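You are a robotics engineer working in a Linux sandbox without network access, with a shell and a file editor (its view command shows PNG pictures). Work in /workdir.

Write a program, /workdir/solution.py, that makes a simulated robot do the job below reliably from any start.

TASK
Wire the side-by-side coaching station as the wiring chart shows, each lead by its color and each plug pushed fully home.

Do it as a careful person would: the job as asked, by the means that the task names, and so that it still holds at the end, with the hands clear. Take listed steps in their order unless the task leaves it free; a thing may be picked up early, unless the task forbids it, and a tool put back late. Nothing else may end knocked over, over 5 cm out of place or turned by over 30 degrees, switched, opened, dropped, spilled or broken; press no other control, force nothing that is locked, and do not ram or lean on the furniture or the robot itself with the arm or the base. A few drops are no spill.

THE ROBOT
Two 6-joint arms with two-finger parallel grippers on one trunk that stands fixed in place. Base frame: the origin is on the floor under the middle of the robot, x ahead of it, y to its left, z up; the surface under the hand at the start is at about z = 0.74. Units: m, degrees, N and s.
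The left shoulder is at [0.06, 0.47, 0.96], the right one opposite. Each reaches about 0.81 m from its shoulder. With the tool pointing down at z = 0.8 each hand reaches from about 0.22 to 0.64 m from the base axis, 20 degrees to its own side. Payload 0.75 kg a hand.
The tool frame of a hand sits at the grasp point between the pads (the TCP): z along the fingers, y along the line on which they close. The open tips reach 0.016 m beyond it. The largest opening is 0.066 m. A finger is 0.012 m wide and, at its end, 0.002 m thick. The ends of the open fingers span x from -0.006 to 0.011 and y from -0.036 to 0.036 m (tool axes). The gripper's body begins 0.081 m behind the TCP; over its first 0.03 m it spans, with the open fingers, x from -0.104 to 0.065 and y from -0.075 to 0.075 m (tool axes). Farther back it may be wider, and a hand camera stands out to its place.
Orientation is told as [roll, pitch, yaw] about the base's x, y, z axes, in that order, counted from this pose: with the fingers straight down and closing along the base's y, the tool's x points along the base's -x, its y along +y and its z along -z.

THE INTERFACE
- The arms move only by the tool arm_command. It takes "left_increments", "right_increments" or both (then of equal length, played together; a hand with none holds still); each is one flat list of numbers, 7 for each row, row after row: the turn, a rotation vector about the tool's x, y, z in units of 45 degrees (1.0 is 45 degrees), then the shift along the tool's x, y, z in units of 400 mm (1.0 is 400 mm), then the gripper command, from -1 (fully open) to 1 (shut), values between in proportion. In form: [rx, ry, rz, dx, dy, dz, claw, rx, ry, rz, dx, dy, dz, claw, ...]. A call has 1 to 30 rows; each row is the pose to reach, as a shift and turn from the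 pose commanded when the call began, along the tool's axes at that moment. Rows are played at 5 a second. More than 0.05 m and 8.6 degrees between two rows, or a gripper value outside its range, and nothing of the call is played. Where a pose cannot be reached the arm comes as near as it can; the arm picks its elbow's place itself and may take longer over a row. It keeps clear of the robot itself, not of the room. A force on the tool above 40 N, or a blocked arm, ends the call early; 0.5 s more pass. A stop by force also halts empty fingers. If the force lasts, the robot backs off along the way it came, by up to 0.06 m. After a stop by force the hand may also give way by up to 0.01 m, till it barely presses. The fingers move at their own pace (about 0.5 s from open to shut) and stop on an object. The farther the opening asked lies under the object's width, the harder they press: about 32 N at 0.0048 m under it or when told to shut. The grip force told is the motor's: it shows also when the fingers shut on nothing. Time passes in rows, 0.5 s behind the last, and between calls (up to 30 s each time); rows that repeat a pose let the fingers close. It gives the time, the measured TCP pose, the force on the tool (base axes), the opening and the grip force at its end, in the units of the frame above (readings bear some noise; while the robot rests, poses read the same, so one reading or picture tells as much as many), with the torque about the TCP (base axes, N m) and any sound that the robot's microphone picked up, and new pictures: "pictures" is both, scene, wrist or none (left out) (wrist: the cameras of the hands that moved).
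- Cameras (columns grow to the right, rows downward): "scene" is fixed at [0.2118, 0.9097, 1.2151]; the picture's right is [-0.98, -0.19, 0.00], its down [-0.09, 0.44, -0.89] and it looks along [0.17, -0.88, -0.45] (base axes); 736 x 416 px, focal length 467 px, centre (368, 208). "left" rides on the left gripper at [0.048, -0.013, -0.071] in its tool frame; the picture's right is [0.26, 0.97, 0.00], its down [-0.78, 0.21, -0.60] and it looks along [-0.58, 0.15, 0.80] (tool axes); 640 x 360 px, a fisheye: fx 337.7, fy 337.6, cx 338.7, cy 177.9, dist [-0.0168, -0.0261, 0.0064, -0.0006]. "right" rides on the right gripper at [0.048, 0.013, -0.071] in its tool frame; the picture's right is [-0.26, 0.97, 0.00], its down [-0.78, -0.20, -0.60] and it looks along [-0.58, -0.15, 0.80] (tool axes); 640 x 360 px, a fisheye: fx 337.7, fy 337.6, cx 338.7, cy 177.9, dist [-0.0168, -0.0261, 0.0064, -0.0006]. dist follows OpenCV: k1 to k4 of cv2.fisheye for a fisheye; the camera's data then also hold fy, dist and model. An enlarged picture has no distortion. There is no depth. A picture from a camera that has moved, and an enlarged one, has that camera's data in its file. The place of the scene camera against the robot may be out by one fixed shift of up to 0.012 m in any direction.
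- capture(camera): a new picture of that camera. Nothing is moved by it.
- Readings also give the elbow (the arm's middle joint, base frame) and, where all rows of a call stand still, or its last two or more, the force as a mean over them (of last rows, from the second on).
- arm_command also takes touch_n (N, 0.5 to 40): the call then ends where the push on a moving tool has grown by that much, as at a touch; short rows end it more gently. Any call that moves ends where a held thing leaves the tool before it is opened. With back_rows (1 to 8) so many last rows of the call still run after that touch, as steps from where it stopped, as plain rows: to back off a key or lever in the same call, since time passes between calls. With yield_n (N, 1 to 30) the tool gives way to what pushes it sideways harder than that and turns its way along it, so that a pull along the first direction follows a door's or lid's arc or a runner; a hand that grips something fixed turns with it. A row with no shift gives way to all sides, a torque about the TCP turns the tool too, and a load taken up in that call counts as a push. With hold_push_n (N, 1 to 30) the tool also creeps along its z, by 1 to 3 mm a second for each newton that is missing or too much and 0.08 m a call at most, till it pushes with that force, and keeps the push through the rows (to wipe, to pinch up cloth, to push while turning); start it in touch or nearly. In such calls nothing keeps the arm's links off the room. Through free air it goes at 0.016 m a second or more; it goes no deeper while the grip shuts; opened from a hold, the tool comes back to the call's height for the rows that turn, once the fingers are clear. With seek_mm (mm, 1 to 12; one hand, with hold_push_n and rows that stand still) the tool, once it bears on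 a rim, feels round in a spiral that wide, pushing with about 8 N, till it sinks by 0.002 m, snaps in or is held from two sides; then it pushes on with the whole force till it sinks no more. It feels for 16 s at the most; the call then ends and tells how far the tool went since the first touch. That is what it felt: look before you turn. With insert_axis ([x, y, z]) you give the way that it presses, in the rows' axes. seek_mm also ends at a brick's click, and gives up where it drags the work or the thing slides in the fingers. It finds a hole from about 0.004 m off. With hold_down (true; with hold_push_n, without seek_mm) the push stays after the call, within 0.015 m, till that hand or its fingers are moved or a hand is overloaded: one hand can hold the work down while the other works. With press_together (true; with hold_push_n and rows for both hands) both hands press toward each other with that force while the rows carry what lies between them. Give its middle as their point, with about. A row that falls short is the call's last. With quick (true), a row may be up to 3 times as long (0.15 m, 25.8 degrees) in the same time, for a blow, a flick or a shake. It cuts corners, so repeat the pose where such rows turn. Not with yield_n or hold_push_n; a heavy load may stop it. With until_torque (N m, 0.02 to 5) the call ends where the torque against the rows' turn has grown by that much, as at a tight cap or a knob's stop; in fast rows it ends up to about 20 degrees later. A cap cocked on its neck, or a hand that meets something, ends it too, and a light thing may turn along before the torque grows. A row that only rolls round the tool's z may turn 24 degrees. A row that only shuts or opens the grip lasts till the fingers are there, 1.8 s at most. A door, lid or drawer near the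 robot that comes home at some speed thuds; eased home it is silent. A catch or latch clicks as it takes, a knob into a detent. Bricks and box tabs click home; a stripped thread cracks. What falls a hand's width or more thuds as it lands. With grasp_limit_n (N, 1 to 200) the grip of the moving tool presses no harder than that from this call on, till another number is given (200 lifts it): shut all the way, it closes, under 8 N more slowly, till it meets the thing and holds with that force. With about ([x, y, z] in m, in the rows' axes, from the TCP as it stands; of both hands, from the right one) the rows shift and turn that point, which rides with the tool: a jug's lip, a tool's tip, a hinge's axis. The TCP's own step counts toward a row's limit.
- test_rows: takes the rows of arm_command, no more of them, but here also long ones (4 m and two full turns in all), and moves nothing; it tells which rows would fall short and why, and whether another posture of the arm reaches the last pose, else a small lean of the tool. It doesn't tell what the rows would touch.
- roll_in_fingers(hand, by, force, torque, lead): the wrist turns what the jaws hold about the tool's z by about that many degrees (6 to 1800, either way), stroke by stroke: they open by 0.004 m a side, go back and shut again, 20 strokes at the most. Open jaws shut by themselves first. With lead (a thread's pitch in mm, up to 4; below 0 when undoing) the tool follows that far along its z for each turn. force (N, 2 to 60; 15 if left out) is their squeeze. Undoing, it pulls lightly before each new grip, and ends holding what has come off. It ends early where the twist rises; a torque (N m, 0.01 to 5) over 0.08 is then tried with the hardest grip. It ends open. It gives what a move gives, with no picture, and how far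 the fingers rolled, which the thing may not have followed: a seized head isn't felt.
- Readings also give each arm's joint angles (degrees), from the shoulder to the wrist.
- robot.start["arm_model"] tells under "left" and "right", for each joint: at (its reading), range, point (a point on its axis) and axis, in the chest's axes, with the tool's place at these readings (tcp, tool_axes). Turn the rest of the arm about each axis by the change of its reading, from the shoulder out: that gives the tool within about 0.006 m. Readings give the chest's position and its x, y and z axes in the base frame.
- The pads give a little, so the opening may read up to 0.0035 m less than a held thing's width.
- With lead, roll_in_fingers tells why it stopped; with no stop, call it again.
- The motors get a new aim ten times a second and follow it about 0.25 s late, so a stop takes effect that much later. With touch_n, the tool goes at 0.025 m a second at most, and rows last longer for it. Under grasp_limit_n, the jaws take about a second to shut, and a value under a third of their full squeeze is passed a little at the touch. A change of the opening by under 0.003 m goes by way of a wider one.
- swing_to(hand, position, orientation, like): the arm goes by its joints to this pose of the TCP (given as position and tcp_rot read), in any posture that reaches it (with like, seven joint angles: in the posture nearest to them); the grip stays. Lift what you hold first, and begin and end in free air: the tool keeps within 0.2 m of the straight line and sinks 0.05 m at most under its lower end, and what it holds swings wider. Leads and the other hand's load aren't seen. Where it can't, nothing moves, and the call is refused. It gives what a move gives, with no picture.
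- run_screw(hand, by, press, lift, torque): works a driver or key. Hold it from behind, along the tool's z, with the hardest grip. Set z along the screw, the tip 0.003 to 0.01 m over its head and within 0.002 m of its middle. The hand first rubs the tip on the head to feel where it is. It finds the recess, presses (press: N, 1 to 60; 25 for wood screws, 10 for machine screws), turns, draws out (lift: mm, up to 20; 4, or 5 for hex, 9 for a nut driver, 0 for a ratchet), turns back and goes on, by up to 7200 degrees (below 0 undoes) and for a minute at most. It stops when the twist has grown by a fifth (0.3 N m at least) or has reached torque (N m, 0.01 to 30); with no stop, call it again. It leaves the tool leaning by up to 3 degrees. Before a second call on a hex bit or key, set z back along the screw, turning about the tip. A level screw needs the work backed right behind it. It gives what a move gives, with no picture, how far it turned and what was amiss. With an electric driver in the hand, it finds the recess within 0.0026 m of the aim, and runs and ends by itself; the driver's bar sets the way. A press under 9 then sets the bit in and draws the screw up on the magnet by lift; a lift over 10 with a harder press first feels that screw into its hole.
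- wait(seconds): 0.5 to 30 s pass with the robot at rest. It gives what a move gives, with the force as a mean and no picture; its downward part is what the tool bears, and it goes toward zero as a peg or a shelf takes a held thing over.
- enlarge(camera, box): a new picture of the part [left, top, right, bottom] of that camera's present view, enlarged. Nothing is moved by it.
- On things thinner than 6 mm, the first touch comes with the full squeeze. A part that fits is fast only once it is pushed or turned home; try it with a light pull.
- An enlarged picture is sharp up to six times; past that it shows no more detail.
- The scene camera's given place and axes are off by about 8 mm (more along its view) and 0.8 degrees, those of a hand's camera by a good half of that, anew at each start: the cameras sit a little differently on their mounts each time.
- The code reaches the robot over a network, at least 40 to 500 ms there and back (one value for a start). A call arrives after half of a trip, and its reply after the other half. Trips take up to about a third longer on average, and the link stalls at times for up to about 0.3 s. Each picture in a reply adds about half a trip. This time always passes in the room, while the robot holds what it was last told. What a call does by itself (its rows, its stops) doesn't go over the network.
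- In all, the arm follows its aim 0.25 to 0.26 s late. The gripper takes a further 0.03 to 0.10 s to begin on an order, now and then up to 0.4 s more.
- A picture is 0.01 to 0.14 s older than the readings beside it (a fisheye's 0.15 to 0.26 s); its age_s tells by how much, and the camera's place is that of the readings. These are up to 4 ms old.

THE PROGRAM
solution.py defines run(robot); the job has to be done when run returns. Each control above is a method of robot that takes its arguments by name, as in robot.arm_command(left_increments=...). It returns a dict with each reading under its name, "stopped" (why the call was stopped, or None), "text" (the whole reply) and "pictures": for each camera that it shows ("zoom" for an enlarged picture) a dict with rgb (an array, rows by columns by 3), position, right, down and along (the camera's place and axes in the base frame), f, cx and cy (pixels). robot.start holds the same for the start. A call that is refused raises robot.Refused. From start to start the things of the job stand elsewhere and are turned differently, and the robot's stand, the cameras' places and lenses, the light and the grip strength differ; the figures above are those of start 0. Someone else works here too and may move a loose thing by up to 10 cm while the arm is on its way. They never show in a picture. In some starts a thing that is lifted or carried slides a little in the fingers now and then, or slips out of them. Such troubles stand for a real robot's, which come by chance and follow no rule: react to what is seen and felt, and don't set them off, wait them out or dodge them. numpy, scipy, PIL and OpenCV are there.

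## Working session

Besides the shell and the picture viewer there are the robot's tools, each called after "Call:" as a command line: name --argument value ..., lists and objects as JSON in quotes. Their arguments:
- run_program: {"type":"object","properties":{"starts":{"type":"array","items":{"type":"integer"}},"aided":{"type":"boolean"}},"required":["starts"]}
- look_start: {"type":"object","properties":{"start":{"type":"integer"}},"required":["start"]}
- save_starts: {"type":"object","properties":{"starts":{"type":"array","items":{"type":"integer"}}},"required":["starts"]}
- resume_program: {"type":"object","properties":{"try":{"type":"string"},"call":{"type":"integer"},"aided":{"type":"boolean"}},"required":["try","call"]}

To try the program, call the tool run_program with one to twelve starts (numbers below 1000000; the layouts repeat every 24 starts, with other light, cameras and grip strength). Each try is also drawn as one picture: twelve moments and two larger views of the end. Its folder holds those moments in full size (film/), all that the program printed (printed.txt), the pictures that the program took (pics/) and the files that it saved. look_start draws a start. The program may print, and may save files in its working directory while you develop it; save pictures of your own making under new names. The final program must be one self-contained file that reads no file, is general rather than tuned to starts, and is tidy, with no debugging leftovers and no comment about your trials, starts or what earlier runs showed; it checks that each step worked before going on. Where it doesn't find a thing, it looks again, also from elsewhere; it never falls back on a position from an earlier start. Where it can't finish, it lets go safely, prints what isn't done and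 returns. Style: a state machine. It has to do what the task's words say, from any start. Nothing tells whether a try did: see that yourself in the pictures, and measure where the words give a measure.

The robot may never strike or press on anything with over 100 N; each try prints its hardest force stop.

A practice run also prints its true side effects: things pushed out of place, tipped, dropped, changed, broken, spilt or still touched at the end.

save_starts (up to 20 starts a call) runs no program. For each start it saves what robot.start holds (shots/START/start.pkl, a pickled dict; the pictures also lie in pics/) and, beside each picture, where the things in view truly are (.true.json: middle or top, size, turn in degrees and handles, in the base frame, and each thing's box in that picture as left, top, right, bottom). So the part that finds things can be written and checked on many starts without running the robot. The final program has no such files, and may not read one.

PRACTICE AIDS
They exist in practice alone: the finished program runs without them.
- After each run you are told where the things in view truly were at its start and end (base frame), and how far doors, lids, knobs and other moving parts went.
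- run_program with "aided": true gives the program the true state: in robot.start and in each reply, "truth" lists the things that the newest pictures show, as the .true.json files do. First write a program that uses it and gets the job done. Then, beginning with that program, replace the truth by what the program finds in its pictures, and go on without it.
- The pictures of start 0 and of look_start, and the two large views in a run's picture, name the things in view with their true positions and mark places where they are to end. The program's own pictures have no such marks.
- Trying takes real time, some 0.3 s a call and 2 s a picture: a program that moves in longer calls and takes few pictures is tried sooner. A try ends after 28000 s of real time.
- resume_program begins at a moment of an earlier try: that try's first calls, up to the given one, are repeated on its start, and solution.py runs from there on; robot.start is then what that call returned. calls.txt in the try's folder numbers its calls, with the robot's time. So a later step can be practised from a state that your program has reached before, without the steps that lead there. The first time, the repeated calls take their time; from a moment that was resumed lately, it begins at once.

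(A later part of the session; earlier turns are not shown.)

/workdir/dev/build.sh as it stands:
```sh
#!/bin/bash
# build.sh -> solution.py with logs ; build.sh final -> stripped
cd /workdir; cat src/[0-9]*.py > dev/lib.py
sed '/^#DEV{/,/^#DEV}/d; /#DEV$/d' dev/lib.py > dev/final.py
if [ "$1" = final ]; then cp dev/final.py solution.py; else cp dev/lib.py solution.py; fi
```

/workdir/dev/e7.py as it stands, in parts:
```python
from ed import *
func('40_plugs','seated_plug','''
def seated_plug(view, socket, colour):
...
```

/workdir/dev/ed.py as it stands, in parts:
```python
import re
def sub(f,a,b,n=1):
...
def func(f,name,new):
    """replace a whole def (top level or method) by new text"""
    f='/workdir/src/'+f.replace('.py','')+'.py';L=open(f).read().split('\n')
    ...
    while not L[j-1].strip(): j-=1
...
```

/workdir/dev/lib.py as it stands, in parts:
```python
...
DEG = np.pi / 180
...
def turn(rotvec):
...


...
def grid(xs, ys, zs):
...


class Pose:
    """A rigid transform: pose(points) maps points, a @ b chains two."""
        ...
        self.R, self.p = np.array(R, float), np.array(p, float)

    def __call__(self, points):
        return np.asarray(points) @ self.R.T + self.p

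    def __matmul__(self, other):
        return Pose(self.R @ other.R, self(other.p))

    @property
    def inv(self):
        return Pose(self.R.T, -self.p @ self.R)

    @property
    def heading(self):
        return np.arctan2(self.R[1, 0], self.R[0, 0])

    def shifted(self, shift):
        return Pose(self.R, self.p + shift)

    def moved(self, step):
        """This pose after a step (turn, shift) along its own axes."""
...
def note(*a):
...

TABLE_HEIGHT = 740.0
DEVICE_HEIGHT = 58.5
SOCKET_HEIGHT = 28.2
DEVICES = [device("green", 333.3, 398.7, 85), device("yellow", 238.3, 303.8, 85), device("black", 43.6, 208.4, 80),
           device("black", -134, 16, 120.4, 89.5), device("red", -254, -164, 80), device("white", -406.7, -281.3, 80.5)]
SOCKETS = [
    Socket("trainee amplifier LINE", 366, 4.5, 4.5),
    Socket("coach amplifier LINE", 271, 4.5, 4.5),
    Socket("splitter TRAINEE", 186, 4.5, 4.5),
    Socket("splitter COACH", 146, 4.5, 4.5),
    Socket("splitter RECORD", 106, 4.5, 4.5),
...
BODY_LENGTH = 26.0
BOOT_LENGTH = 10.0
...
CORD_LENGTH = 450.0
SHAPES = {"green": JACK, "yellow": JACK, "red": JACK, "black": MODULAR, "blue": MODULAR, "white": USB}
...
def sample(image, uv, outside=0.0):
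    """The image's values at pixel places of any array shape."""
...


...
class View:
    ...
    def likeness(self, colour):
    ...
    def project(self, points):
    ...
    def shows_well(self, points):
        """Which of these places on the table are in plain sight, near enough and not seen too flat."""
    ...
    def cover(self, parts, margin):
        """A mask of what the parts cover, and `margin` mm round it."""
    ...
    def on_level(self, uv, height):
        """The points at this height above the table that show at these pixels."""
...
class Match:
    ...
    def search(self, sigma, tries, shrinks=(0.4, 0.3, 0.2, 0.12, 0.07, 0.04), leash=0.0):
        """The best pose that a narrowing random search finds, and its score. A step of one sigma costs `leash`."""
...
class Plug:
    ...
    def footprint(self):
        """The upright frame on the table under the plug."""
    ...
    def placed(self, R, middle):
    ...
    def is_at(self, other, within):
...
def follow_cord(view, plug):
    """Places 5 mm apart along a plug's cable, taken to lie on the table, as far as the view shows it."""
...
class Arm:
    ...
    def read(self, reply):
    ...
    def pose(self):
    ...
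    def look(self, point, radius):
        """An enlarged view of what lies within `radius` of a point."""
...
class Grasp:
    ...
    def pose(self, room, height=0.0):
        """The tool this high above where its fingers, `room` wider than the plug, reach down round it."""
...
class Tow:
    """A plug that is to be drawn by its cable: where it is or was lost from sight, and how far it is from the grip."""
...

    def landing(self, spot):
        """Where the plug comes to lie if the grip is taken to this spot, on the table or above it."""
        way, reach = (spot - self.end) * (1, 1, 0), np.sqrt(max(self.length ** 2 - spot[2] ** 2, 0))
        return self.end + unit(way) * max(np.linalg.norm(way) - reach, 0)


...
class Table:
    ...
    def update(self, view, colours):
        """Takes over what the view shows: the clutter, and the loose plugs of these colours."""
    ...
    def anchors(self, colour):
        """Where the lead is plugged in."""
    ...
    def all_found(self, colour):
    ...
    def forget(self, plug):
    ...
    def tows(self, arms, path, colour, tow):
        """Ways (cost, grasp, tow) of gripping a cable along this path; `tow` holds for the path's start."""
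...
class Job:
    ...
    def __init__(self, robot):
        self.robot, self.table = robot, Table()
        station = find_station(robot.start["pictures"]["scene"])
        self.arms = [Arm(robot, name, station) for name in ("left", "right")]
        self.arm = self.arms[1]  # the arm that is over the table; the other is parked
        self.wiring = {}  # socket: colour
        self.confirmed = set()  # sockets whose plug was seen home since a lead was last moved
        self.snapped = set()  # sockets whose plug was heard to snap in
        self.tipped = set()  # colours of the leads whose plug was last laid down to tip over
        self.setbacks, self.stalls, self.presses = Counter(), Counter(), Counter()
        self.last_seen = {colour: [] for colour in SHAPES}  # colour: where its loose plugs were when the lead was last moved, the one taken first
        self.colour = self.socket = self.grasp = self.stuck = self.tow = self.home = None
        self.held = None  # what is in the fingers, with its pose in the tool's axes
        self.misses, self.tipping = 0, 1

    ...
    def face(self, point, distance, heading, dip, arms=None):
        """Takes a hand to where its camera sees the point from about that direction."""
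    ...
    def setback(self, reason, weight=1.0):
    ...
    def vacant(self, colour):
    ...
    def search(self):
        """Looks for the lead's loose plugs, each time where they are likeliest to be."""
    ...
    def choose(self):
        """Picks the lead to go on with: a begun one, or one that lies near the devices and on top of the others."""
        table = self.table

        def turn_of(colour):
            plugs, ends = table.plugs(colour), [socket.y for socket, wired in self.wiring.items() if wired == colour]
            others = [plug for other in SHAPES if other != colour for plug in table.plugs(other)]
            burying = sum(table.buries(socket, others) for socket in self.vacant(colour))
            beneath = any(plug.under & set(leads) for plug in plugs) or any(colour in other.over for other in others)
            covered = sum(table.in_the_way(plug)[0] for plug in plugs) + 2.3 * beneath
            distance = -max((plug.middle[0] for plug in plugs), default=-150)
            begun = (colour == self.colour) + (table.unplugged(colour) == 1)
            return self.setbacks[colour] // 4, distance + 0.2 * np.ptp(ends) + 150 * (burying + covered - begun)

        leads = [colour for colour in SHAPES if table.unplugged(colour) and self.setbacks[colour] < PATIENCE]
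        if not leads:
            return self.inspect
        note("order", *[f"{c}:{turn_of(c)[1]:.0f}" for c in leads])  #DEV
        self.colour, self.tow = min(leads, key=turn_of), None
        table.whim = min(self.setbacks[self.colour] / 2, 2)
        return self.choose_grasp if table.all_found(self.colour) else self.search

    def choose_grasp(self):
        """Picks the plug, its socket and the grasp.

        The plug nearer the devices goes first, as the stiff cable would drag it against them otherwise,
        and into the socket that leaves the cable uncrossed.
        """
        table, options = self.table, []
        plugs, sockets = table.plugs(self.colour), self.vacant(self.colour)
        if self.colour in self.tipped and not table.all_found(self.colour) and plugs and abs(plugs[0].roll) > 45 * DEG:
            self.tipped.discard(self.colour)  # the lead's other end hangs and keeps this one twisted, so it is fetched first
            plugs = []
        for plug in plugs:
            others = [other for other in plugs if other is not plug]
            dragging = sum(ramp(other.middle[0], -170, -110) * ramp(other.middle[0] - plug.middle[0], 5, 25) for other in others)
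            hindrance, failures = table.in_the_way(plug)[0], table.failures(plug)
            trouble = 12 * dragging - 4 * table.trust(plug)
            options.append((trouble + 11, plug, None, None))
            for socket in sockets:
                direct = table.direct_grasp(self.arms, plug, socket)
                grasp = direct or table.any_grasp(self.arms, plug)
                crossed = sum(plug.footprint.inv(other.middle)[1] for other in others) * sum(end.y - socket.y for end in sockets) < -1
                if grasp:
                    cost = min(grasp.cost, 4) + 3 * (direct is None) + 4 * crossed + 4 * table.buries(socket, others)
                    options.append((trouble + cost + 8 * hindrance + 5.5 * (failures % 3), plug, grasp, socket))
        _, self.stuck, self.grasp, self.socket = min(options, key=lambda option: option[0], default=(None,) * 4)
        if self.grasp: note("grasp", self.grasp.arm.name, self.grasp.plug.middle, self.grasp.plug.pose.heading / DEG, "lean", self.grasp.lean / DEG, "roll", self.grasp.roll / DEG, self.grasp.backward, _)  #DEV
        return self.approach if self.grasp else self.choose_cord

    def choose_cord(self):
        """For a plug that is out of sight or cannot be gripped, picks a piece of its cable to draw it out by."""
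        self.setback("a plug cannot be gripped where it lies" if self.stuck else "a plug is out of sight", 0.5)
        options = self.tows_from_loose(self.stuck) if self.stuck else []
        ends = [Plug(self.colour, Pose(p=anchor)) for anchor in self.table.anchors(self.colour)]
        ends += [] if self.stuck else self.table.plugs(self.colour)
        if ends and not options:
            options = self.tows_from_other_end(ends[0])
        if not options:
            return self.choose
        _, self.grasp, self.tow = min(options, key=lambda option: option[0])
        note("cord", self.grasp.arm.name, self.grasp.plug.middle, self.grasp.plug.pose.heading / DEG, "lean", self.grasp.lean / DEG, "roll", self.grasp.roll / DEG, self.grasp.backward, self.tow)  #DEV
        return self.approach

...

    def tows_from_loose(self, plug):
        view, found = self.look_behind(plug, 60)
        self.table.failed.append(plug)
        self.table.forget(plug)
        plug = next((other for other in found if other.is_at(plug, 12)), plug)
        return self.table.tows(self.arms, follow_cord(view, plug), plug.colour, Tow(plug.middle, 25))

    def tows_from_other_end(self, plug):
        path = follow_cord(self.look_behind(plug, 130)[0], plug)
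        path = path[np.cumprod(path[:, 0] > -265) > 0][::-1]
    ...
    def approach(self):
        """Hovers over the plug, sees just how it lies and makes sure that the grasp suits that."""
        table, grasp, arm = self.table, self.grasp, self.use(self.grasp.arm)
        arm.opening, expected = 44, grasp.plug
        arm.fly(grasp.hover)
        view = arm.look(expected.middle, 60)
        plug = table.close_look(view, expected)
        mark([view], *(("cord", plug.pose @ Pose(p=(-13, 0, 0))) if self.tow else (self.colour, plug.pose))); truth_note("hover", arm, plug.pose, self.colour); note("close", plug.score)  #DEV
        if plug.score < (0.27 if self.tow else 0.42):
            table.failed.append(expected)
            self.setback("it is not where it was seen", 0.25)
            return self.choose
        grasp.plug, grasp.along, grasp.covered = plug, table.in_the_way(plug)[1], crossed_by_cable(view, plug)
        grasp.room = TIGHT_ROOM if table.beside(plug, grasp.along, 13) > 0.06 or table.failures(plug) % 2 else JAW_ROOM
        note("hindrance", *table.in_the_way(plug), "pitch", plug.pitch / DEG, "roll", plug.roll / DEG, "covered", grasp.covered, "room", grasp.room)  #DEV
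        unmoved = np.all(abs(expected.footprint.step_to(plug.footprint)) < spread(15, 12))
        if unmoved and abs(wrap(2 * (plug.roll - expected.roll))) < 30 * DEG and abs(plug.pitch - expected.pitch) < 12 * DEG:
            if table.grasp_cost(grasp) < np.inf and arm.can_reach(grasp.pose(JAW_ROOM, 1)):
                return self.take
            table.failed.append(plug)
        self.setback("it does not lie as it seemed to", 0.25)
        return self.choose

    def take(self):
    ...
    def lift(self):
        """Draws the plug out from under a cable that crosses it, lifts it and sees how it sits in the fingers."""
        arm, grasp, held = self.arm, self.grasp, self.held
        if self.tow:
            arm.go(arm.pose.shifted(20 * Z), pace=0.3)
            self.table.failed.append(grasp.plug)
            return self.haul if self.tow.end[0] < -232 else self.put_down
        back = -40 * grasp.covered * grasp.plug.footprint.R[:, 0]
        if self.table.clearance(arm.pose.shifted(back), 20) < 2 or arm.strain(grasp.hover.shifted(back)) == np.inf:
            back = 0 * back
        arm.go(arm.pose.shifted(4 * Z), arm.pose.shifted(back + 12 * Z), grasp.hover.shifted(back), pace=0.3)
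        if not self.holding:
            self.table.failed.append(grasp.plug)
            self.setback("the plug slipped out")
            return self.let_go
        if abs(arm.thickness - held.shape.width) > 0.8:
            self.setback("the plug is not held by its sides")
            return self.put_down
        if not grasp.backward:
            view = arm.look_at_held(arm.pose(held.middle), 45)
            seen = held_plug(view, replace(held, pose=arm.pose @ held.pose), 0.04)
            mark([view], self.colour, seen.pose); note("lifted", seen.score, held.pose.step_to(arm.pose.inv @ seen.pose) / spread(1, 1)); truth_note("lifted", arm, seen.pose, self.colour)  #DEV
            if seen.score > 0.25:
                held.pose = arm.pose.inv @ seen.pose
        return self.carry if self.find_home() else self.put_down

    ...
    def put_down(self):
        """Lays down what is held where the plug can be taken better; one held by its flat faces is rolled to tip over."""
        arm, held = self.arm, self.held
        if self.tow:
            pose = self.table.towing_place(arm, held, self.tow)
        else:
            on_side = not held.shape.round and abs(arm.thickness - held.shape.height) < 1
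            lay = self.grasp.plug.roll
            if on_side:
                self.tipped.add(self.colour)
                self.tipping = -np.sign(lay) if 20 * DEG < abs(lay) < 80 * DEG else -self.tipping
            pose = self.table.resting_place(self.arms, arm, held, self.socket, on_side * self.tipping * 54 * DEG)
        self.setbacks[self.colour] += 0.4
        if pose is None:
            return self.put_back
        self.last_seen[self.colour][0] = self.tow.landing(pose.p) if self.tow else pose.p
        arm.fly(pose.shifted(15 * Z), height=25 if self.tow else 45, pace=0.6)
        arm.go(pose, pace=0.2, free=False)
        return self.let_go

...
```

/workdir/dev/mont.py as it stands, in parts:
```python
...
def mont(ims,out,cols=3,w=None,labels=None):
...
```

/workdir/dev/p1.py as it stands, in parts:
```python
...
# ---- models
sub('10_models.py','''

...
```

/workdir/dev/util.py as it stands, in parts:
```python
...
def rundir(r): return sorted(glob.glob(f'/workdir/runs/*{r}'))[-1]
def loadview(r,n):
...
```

View /workdir/v/a.png

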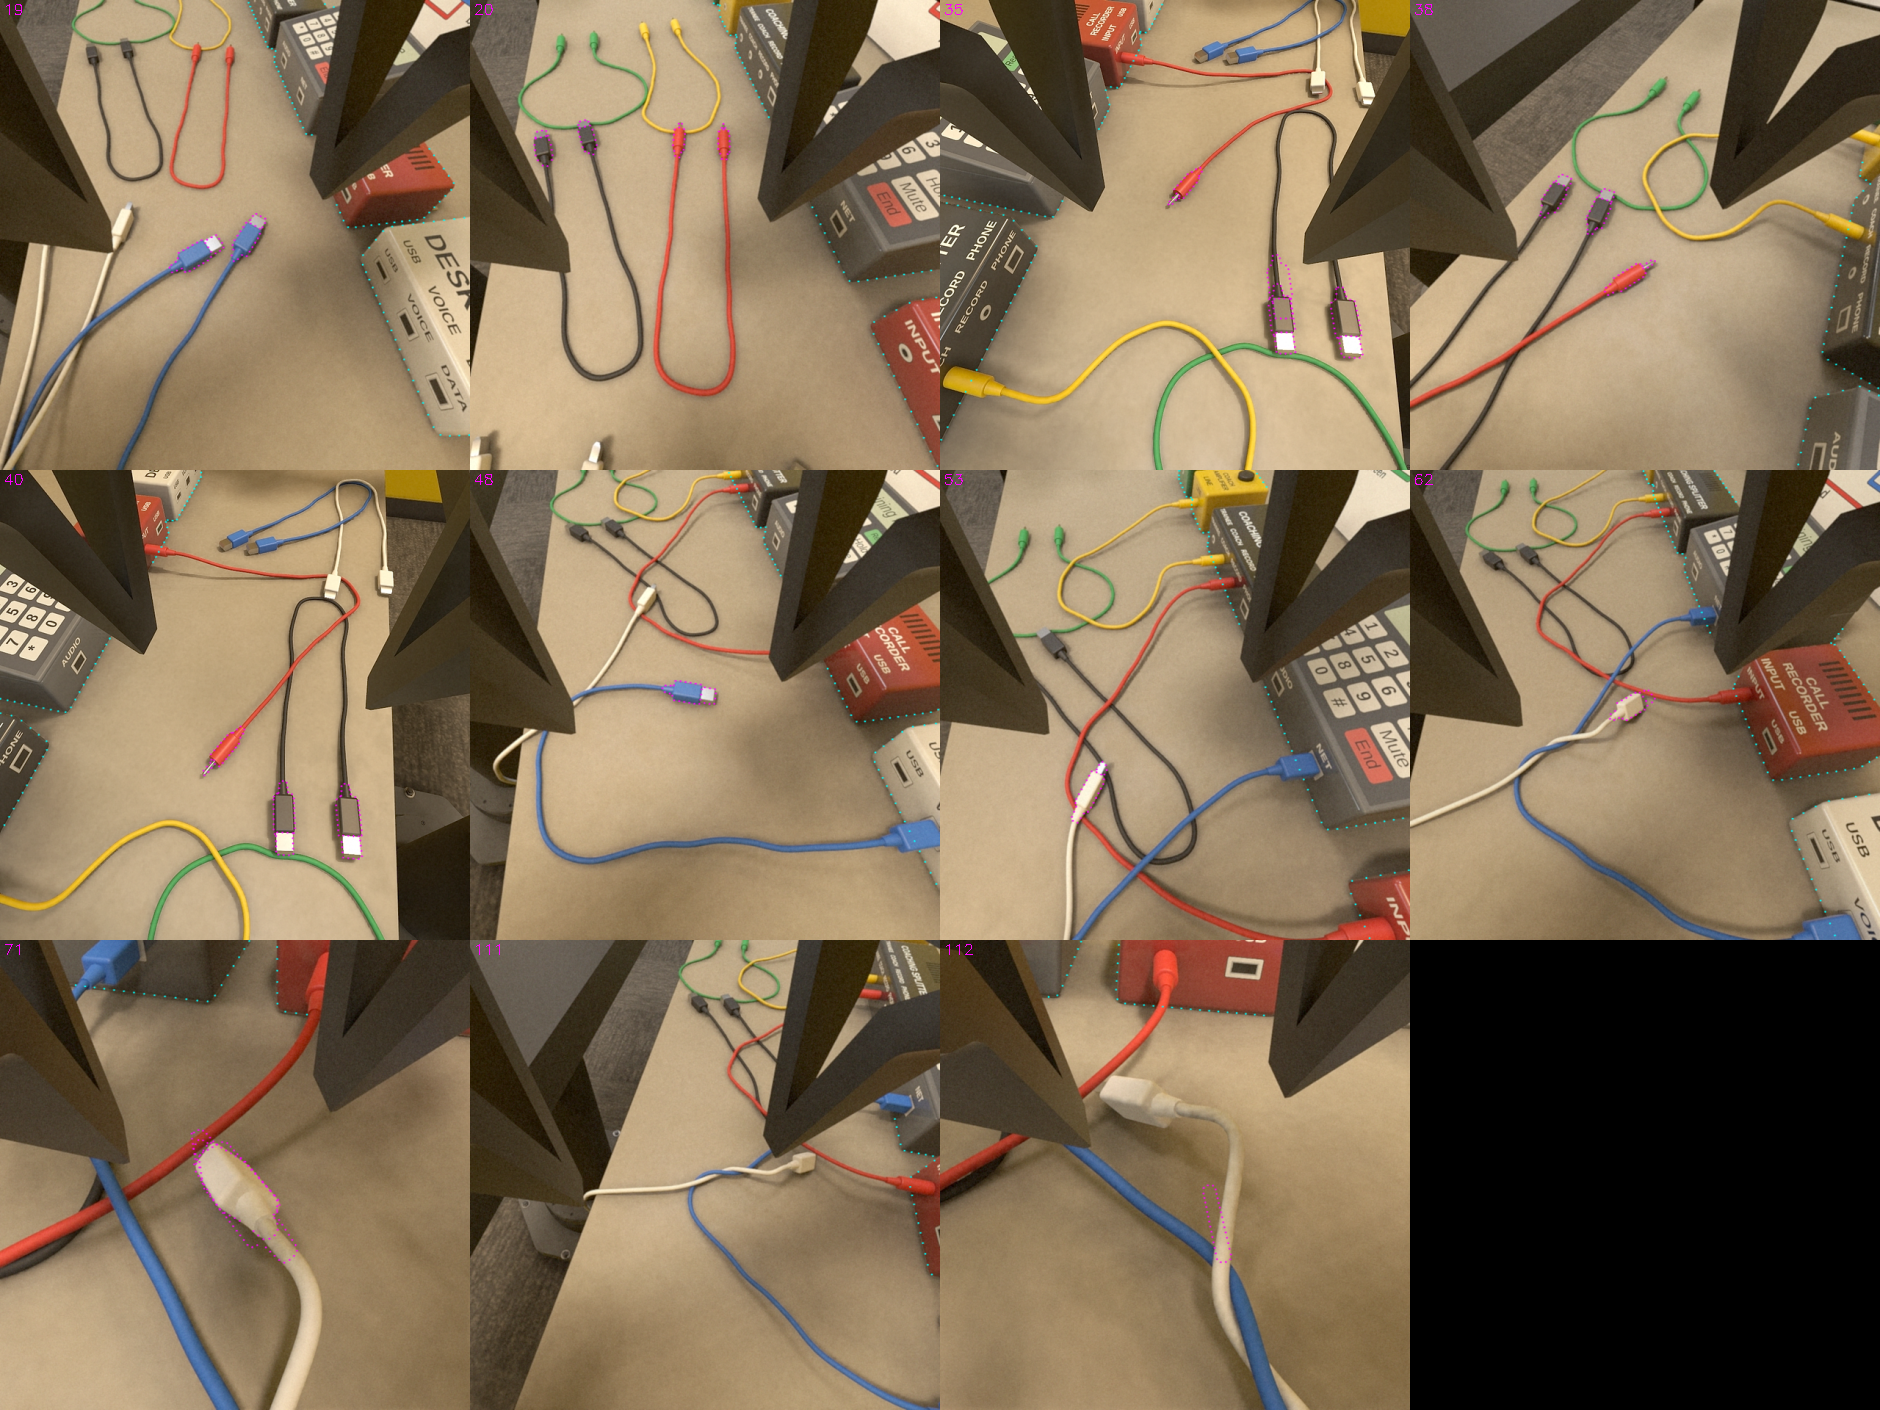

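```bash
cd /workdir/dev; cat > t16.py <<'E'
from util import *
import re,os
# all look_behind views after "out of sight"/"cannot be gripped": draw follow_cord
ims=[];N=[]
for r in sys.argv[2:]:
    L=open(rundir(r)+'/log.txt').read().split('\n');last={};seated={}
    for i,l in enumerate(L):
        m=re.search(r'plug (\w+) \[(.*?)\] (\S+) (\S+) (\S+)',l)
        if m and float(m[4])>.44: last[m[1]]=(np.array(m[2].split(),float),float(m[3]),float(m[5]))
        if '== choose_cord' in l: col=l.split()[3]
        if '== insert' in l: seated[l.split()[3]]=[s for s in SOCKETS if s.name in l][0]
        if sys.argv[1] in l and '!!' in l:
            vs=[x for x in L[i:i+8] if ' view ' in x]
            if not vs: continue
            n=int(vs[0].split()[3]);v=loadview(r,n);v.built=v.cover(DEVICES,2.)
            if col in seated and 'sight' in l: p=Plug(col,Pose(p=seated[col].centre))
            else: mid,h,ro=last[col];p=Plug(col,Pose()).placed(turn(h*DEG*Z)@turn(ro*DEG*X),mid)
            path=follow_cord(v,p);im=v.rgb[:,:,::-1].copy()
            if os.environ.get('LIK'): im=np.uint8(im*.4+150*v.likeness(col)[...,None])
            for u in v.project(path): cv2.circle(im,tuple(np.int32(u)),2,(255,0,255),-1)
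            for u in v.project(grid((-265,),range(-600,600,20),(0,))): cv2.circle(im,tuple(np.int32(u)),1,(255,255,0),-1)
            ims.append(im[::-1,::-1].copy());N.append(f'{r[:3]}{r[9:]} {n} {col}')
print(len(ims));mont(ims[:20],'/workdir/v/a.png',5,380,N[:20])
E
grep -c "out of sight" ../runs/0{14,15,16,17,22,23,26}_*/log.txt 2>/dev/null| grep -v ":0"; python t16.py "out of sight" 026_start111 022_start82 023_start93
```

```text
../runs/026_start111/log.txt:3
3
```

View /workdir/v/a.png

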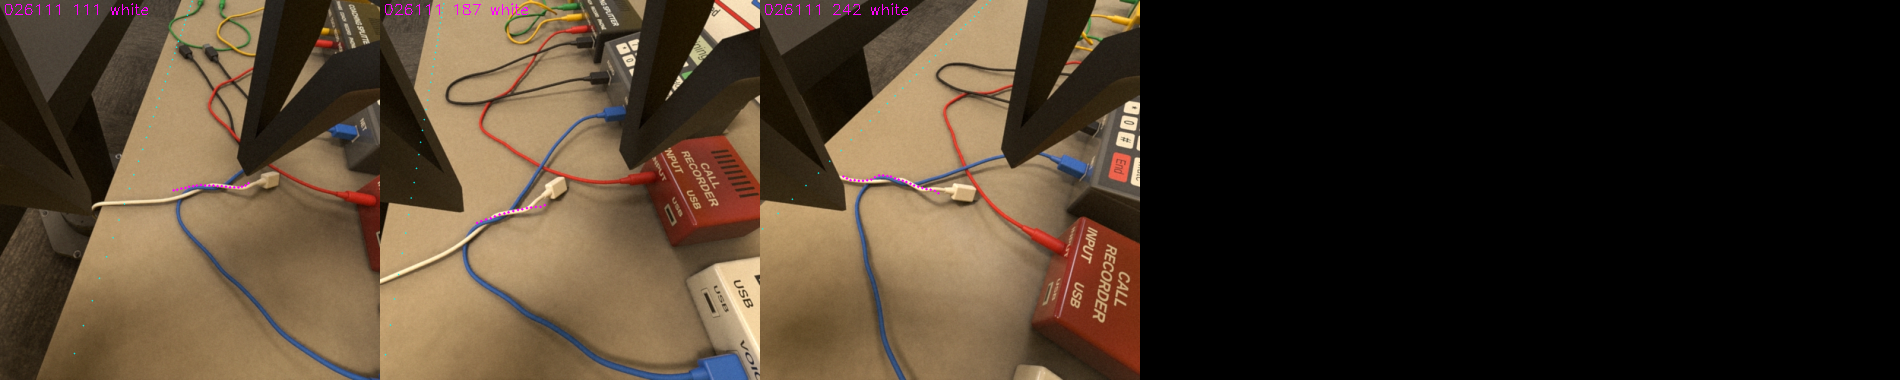

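```bash
cd /workdir/dev; python - <<'E'
from ed import *
func('40_plugs','follow_cord','''
def trail(view, colour, place, heading):
    """Places 5 mm apart along a cable from this place on, taken to lie on the table, as far as the view shows it."""
    path, blind = [place], 0
    bends, likeness = np.radians(np.arange(-40, 41, 4)), view.likeness(colour) * (view.hidden == 0)
    while len(path) < CORD_LENGTH / 5 and blind < 6:
        ways = turn(np.outer(heading + bends, Z))
        lines = path[-1] + grid(range(2, 13), (-5, 0, 5), (0,)) @ np.swapaxes(ways, 1, 2)
        right, middle, left = np.moveaxis(sample(likeness, view.project(lines)).reshape(len(bends), -1, 3), 2, 0)
        scores = np.mean(middle - 0.7 * np.minimum(left, right) - 0.15 * (left + right), axis=1) - 0.2 * abs(bends)
        blind = 0 if scores.max() > 0.25 else blind + 1
        heading += bends[scores.argmax()]
        path.append(path[-1] + 5 * ways[scores.argmax(), :, 0])
    return np.array(path[:len(path) - blind])


def follow_cord(view, plug):
    """The trail of a plug's cable."""
    boot, place = view.on_level(view.project(plug.pose(np.outer((-BODY_LENGTH, -BODY_LENGTH - BOOT_LENGTH), X))), 2.0)
    return trail(view, plug.colour, place, np.arctan2(*(place - boot)[1::-1]))


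def cord_from_edge(view, colour):
    """The trail of a cable of that colour that comes in from the table's near edge, or None."""
    line = grid((TABLE_EDGE + 10,), range(-620, 620), (2,))
    across = sample(view.likeness(colour), view.project(line)) * view.shows_well(line)
    ridge = ndimage.gaussian_filter(across, 1.5) - ndimage.gaussian_filter(across, 6)
    starts = line[(ridge > 0.2) & (ridge == ndimage.maximum_filter(ridge, 15))]
    paths = [trail(view, colour, start, heading * DEG)[:24] for start, heading in product(starts, (-45, 0, 45))]
    return max((path for path in paths if len(path) > 7 and path[7, 0] > path[0, 0] + 5), key=len, default=None)
''')
sub('10_models','TABLE_HEIGHT = 740.0\n','TABLE_HEIGHT = 740.0\nTABLE_EDGE = -265.0  # about where the table ends toward the robot\n')
func('80_job','choose_cord','''
    def choose_cord(self):
        """For a plug that is out of sight or cannot be gripped, picks a piece of its cable to draw it out by."""
        self.setback("a plug cannot be gripped where it lies" if self.stuck else "a plug is out of sight", 0.5)
        options = self.stuck and self.tows_from_loose(self.stuck) or self.tows_from_other_end()
        if not options:
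            return self.choose
        _, self.grasp, self.tow = min(options, key=lambda option: option[0])
        note("cord", self.grasp.arm.name, self.grasp.plug.middle, self.grasp.plug.pose.heading / DEG, "lean", self.grasp.lean / DEG, "roll", self.grasp.roll / DEG, self.grasp.backward, self.tow)  #DEV
        return self.approach
''')
func('80_job','look_behind','''
    def look_at_cord(self, point):
        """Looks down at the table round a point: the view, and the lead's loose plugs in it."""
        heading = -np.copysign(70, point[1]) + 40 * self.table.whim * self.table.random.uniform(-1, 1)
        view = self.face(point, 300, heading, 75).look(point, 190)
        return view, self.table.update(view, [self.colour])
''')
func('80_job','tows_from_loose','''
    def tows_from_loose(self, plug):
        """Ways of gripping the cable behind this plug."""
        view, found = self.look_at_cord(plug.footprint(-60 * X))
        self.table.failed.append(plug)
        self.table.forget(plug)
        plug = next((other for other in found if other.is_at(plug, 12)), plug)
        return self.table.tows(self.arms, follow_cord(view, plug), plug.colour, Tow(plug.middle, 25))
''')
func('80_job','tows_from_other_end','''
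    def tows_from_other_end(self):
        """Ways of gripping the cable where it runs to the table's edge, or else where it is lost from sight."""
        table, colour = self.table, self.colour
        ends = [Plug(colour, Pose(p=anchor)) for anchor in table.anchors(colour)] + ([] if self.stuck else table.plugs(colour))
        if ends:
            path = follow_cord(self.look_at_cord(ends[0].footprint(-130 * X))[0], ends[0])
            path = path[np.cumprod(path[1:, 0] > TABLE_EDGE).sum()::-1]
        else:
            path = np.array(self.last_seen[colour] + [self.vacant(colour)[0].centre])[:1]
        tow = Tow(path[0], CORD_LENGTH + 25 - 5 * len(path))
        for aside in () if tow.at_edge else (0, -230, 230):
            point = np.array([TABLE_EDGE + 30, np.clip(tow.end[1] + aside, -480, 480), 0])
            inward = cord_from_edge(self.look_at_cord(point)[0], colour)
            if inward is not None:
                path, tow = inward, Tow(inward[0], max(tow.length - np.linalg.norm(inward[0] - tow.end), 60))
                break
        return table.tows(self.arms, path, colour, tow)
''')
sub('80_job','self.haul if self.tow.end[0] < -232 else','self.haul if self.tow.at_edge else')
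sub('70_plan','''    def landing(self, spot):''','''    @property
    def at_edge(self):
        return self.end[0] < TABLE_EDGE + 33

    def landing(self, spot):''')
sub('80_job','''        self.tipped = set()  # colours of the leads whose plug was last laid down to tip over
        self.setbacks, self.stalls, self.presses = Counter(), Counter(), Counter()''','''        self.setbacks, self.fetches = Counter(), Counter()  # for each lead
        self.stalls, self.presses = Counter(), Counter()  # for each socket''')
sub('80_job','''        if self.colour in self.tipped and not table.all_found(self.colour) and plugs and abs(plugs[0].roll) > 45 * DEG:
            self.tipped.discard(self.colour)  # the lead's other end hangs and keeps this one twisted, so it is fetched first
            plugs = []
''','''        if plugs and not table.all_found(self.colour) and abs(plugs[0].roll) > 45 * DEG:
            self.fetches[self.colour] += 1  # an end that hangs keeps the other one twisted, so it is mostly fetched first
            plugs = [] if self.fetches[self.colour] % 3 else plugs
''')
sub('80_job','''                self.tipped.add(self.colour)
''','')
sub('80_job','''        return self.choose_grasp if table.all_found(self.colour) else self.search
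''','''        just_seen, self.sighted = self.sighted == self.colour, None
        return self.choose_grasp if just_seen or table.all_found(self.colour) else self.search
''')
sub('80_job','''        self.setback("it does not lie as it seemed to", 0.25)
''','''        self.setback("it does not lie as it seemed to", 0.25)
        self.sighted = self.colour
''')
sub('80_job','''        self.held = None  # what is in''','''        self.sighted = None  # the colour of a lead that was just seen from close by
        self.held = None  # what is in''')
E
./build.sh; python lint.py | tail -3
cat > t17.py <<'E'
from util import *
ims=[];N=[]
lib.note=lambda *a:0
for r,ns in (('026_start111',(48,52,53,54,55,56,57,58,62,63,111,187,242)),('023_start93',range(70,76)),('022_start82',range(60,100,4))):
  for n in ns:
    v=loadview(r,n);v.built=v.cover(DEVICES,2.)
    if v.f>560: continue
    im=v.rgb[:,:,::-1].copy();cs=''
    for col in SHAPES:
        path=cord_from_edge(v,col)
        if path is not None:
            cs+=' '+col
            for u in v.project(path): cv2.circle(im,tuple(np.int32(u)),3,(255,0,255),-1)
    for u in v.project(grid((-255,),range(-600,600,20),(0,))): cv2.circle(im,tuple(np.int32(u)),2,(255,255,0),-1)
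    ims.append(im[::-1,::-1].copy());N.append(f'{r[9:]} {n}{cs}')
mont(ims[:24],'/workdir/v/a.png',6,310,N[:24])
E
python t17.py
```

```text
undefined y top
unused []
2120 lines; over 120: 54 max 146
```

View /workdir/v/a.png

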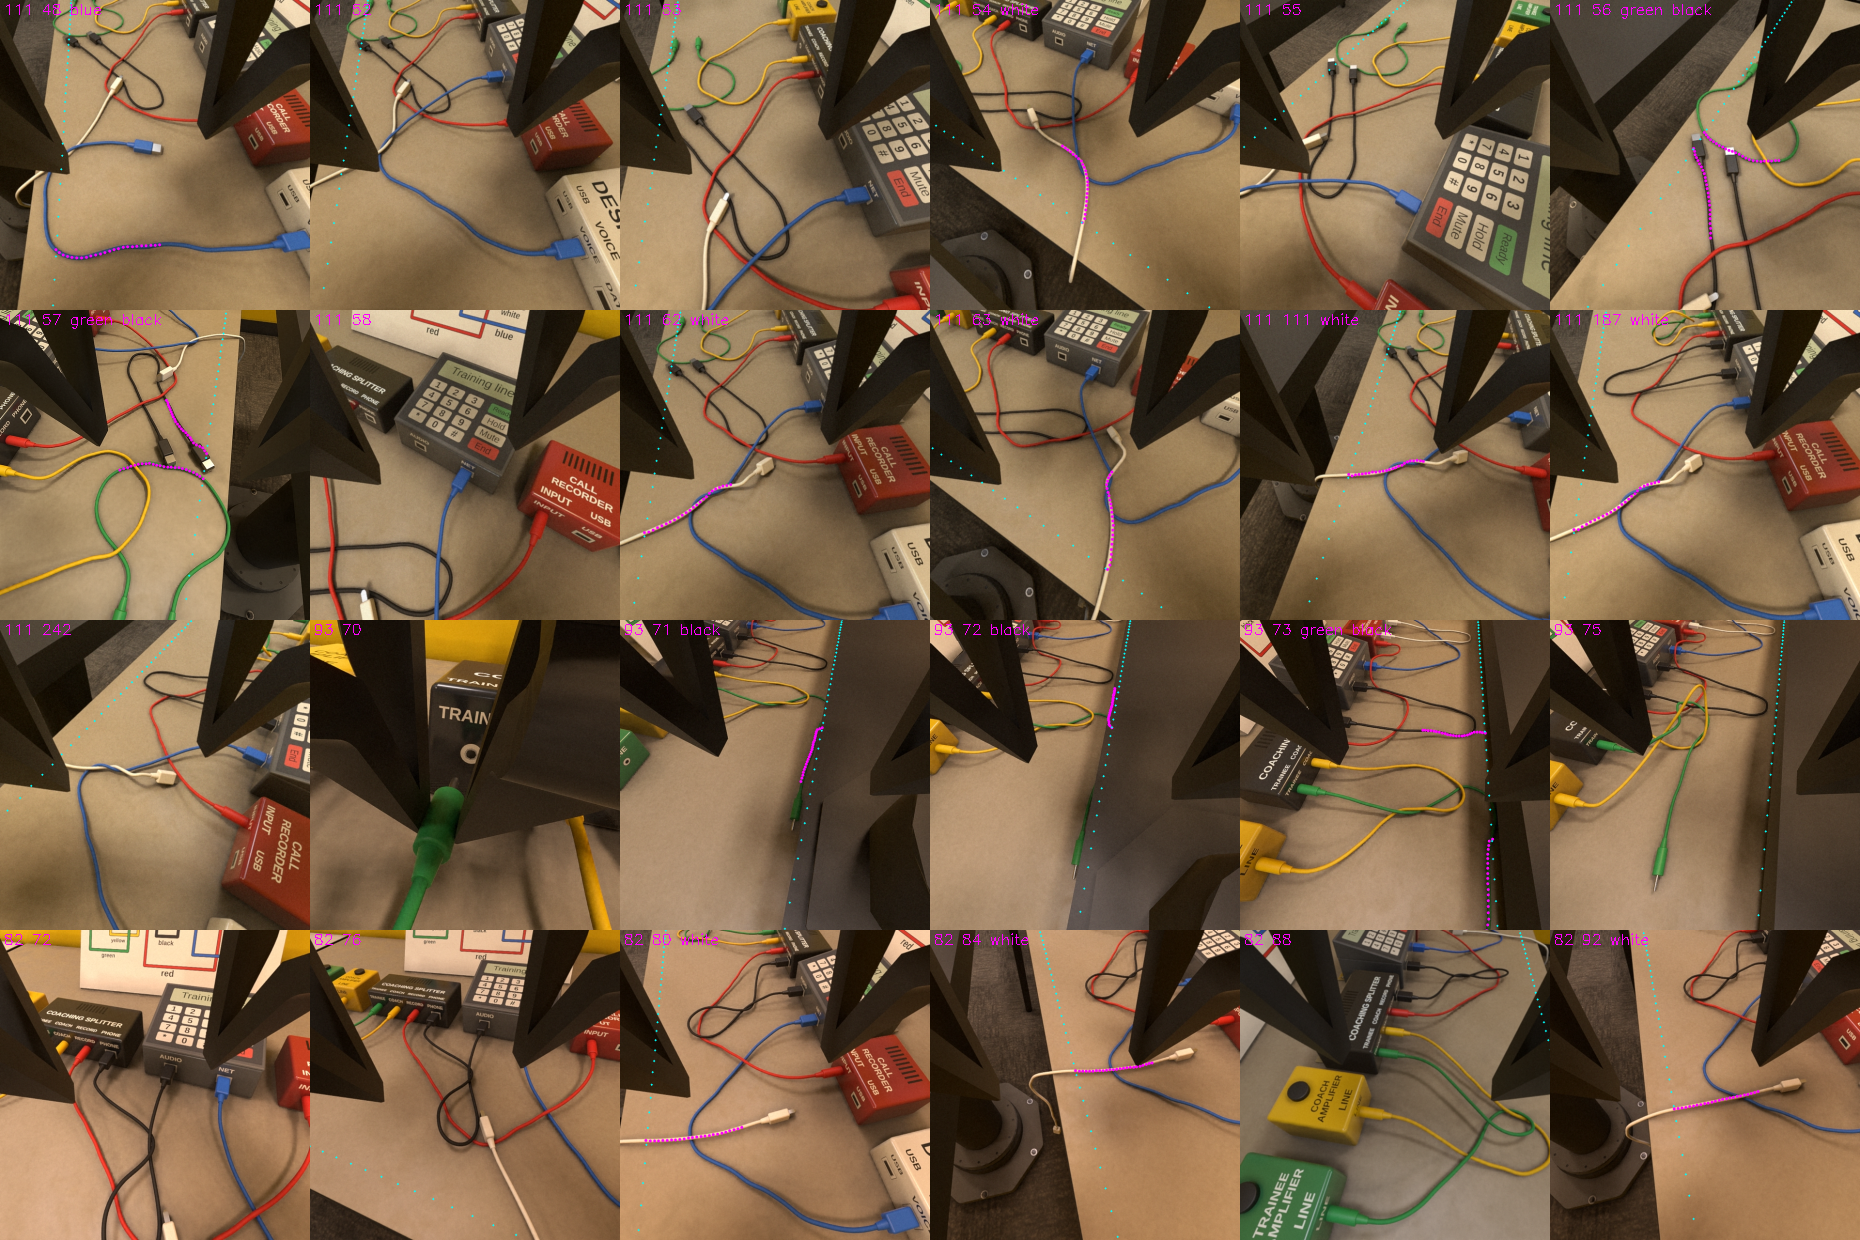

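```bash
cd /workdir; ls; ls dev src runs | head -120; cp -r src dev/src_v9; cat dev/build.sh; cat dev/mkres.py
```

```text
dev
pics
runs
shots
solution.py
src
start0
v
dev:
W.pkl
an1.py
an2.py
an3.py
b.py
base0.py
build.sh
c.py
cal.pkl
cal2.pkl
cand.py
cand0.pkl
cand1.pkl
d14.pkl
det.pkl
det.py
ds.py
e1.py
e2.py
e3.py
e4.py
e5.py
e6.py
e7.py
e8.py
ed.py
exp1.py
exp2.py
exp3.py
exp4.py
feat.pkl
feat.py
final.py
fing.py
fing2.py
fm.py
fx.txt
h1.py
h10.py
h11.py
h2.py
h3.py
h4.py
h5.py
h6.py
h7.py
h8.py
h9.py
hv.py
ih.pkl
ih.py
ih2.py
ins.py
kin0.py
lg.sh
lib.py
lib_v2.py
lint.py
m1.py
m2.py
mk.py
mkres.py
mont.py
nm.py
ortho.py
ortho2.py
ortho3.py
p1.py
p2.py
p3.py
p4.py
pdim.py
pit.py
plugs.pkl
prof.py
pu.pkl
pu.py
pu2.py
pu3.py
pu4.py
res34.sh
scene.py
seat.pkl
sfm.py
sfm0.pkl
sfm17.pkl
sfmb0.pkl
sfmb17.pkl
sfmc0.pkl
show.py
src_v2
src_v3
src_v4
src_v5
src_v6
src_v7
src_v8
stat.py
stations.pkl
stop.py
survey.py
t1.py
t10.py
t11.py
t12.py
t13.py
t14.py
t15.py
t16.py
t17.py
t2.py
t3.py
t4.py
t5.py
t6.py
t7.py
t8.py
t9.py
tipstat.py
#!/bin/bash
# build.sh -> solution.py with logs ; build.sh final -> stripped
cd /workdir; cat src/[0-9]*.py > dev/lib.py
sed '/^#DEV{/,/^#DEV}/d; /#DEV$/d' dev/lib.py > dev/final.py
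if [ "$1" = final ]; then cp dev/final.py solution.py; else cp dev/lib.py solution.py; fi
# mkres.py layout x y "vacant names" limit : solution.py for resume_program
from util import *
st=pickle.load(open(f'/workdir/shots/{sys.argv[1]}/start.pkl','rb'))
am=json.loads(json.dumps(st['arm_model'],default=lambda a:a.tolist()))
src=open('lib.py').read()+f'''
DEV_LIMIT={sys.argv[5]}
class _R:
    def __init__(s,r): s.r=r; s.start=dict(r.wait(seconds=0.5)); s.start["arm_model"]={am!r}; s.start["pictures"]={{c:r.capture(camera=c)["pictures"][c] for c in("left","right","scene")}}
    def __getattr__(s,n): return getattr(s.r,n)
def run(robot):
    global find_station
    find_station=lambda p:Pose(p=({sys.argv[2]},{sys.argv[3]},740))
    J=Job(_R(robot))
    def preset():
        J.wiring=dict(zip(SOCKETS,'green yellow green yellow red black black blue red white white blue'.split()))
        J.table.seated={{s:c for s,c in J.wiring.items() if s.name not in {sys.argv[4]!r}}};J.snapped=set(J.table.seated)
        return J.survey
    J.read_chart=preset
    J.run();flush()
'''
open('/workdir/solution.py','w').write(src)
```

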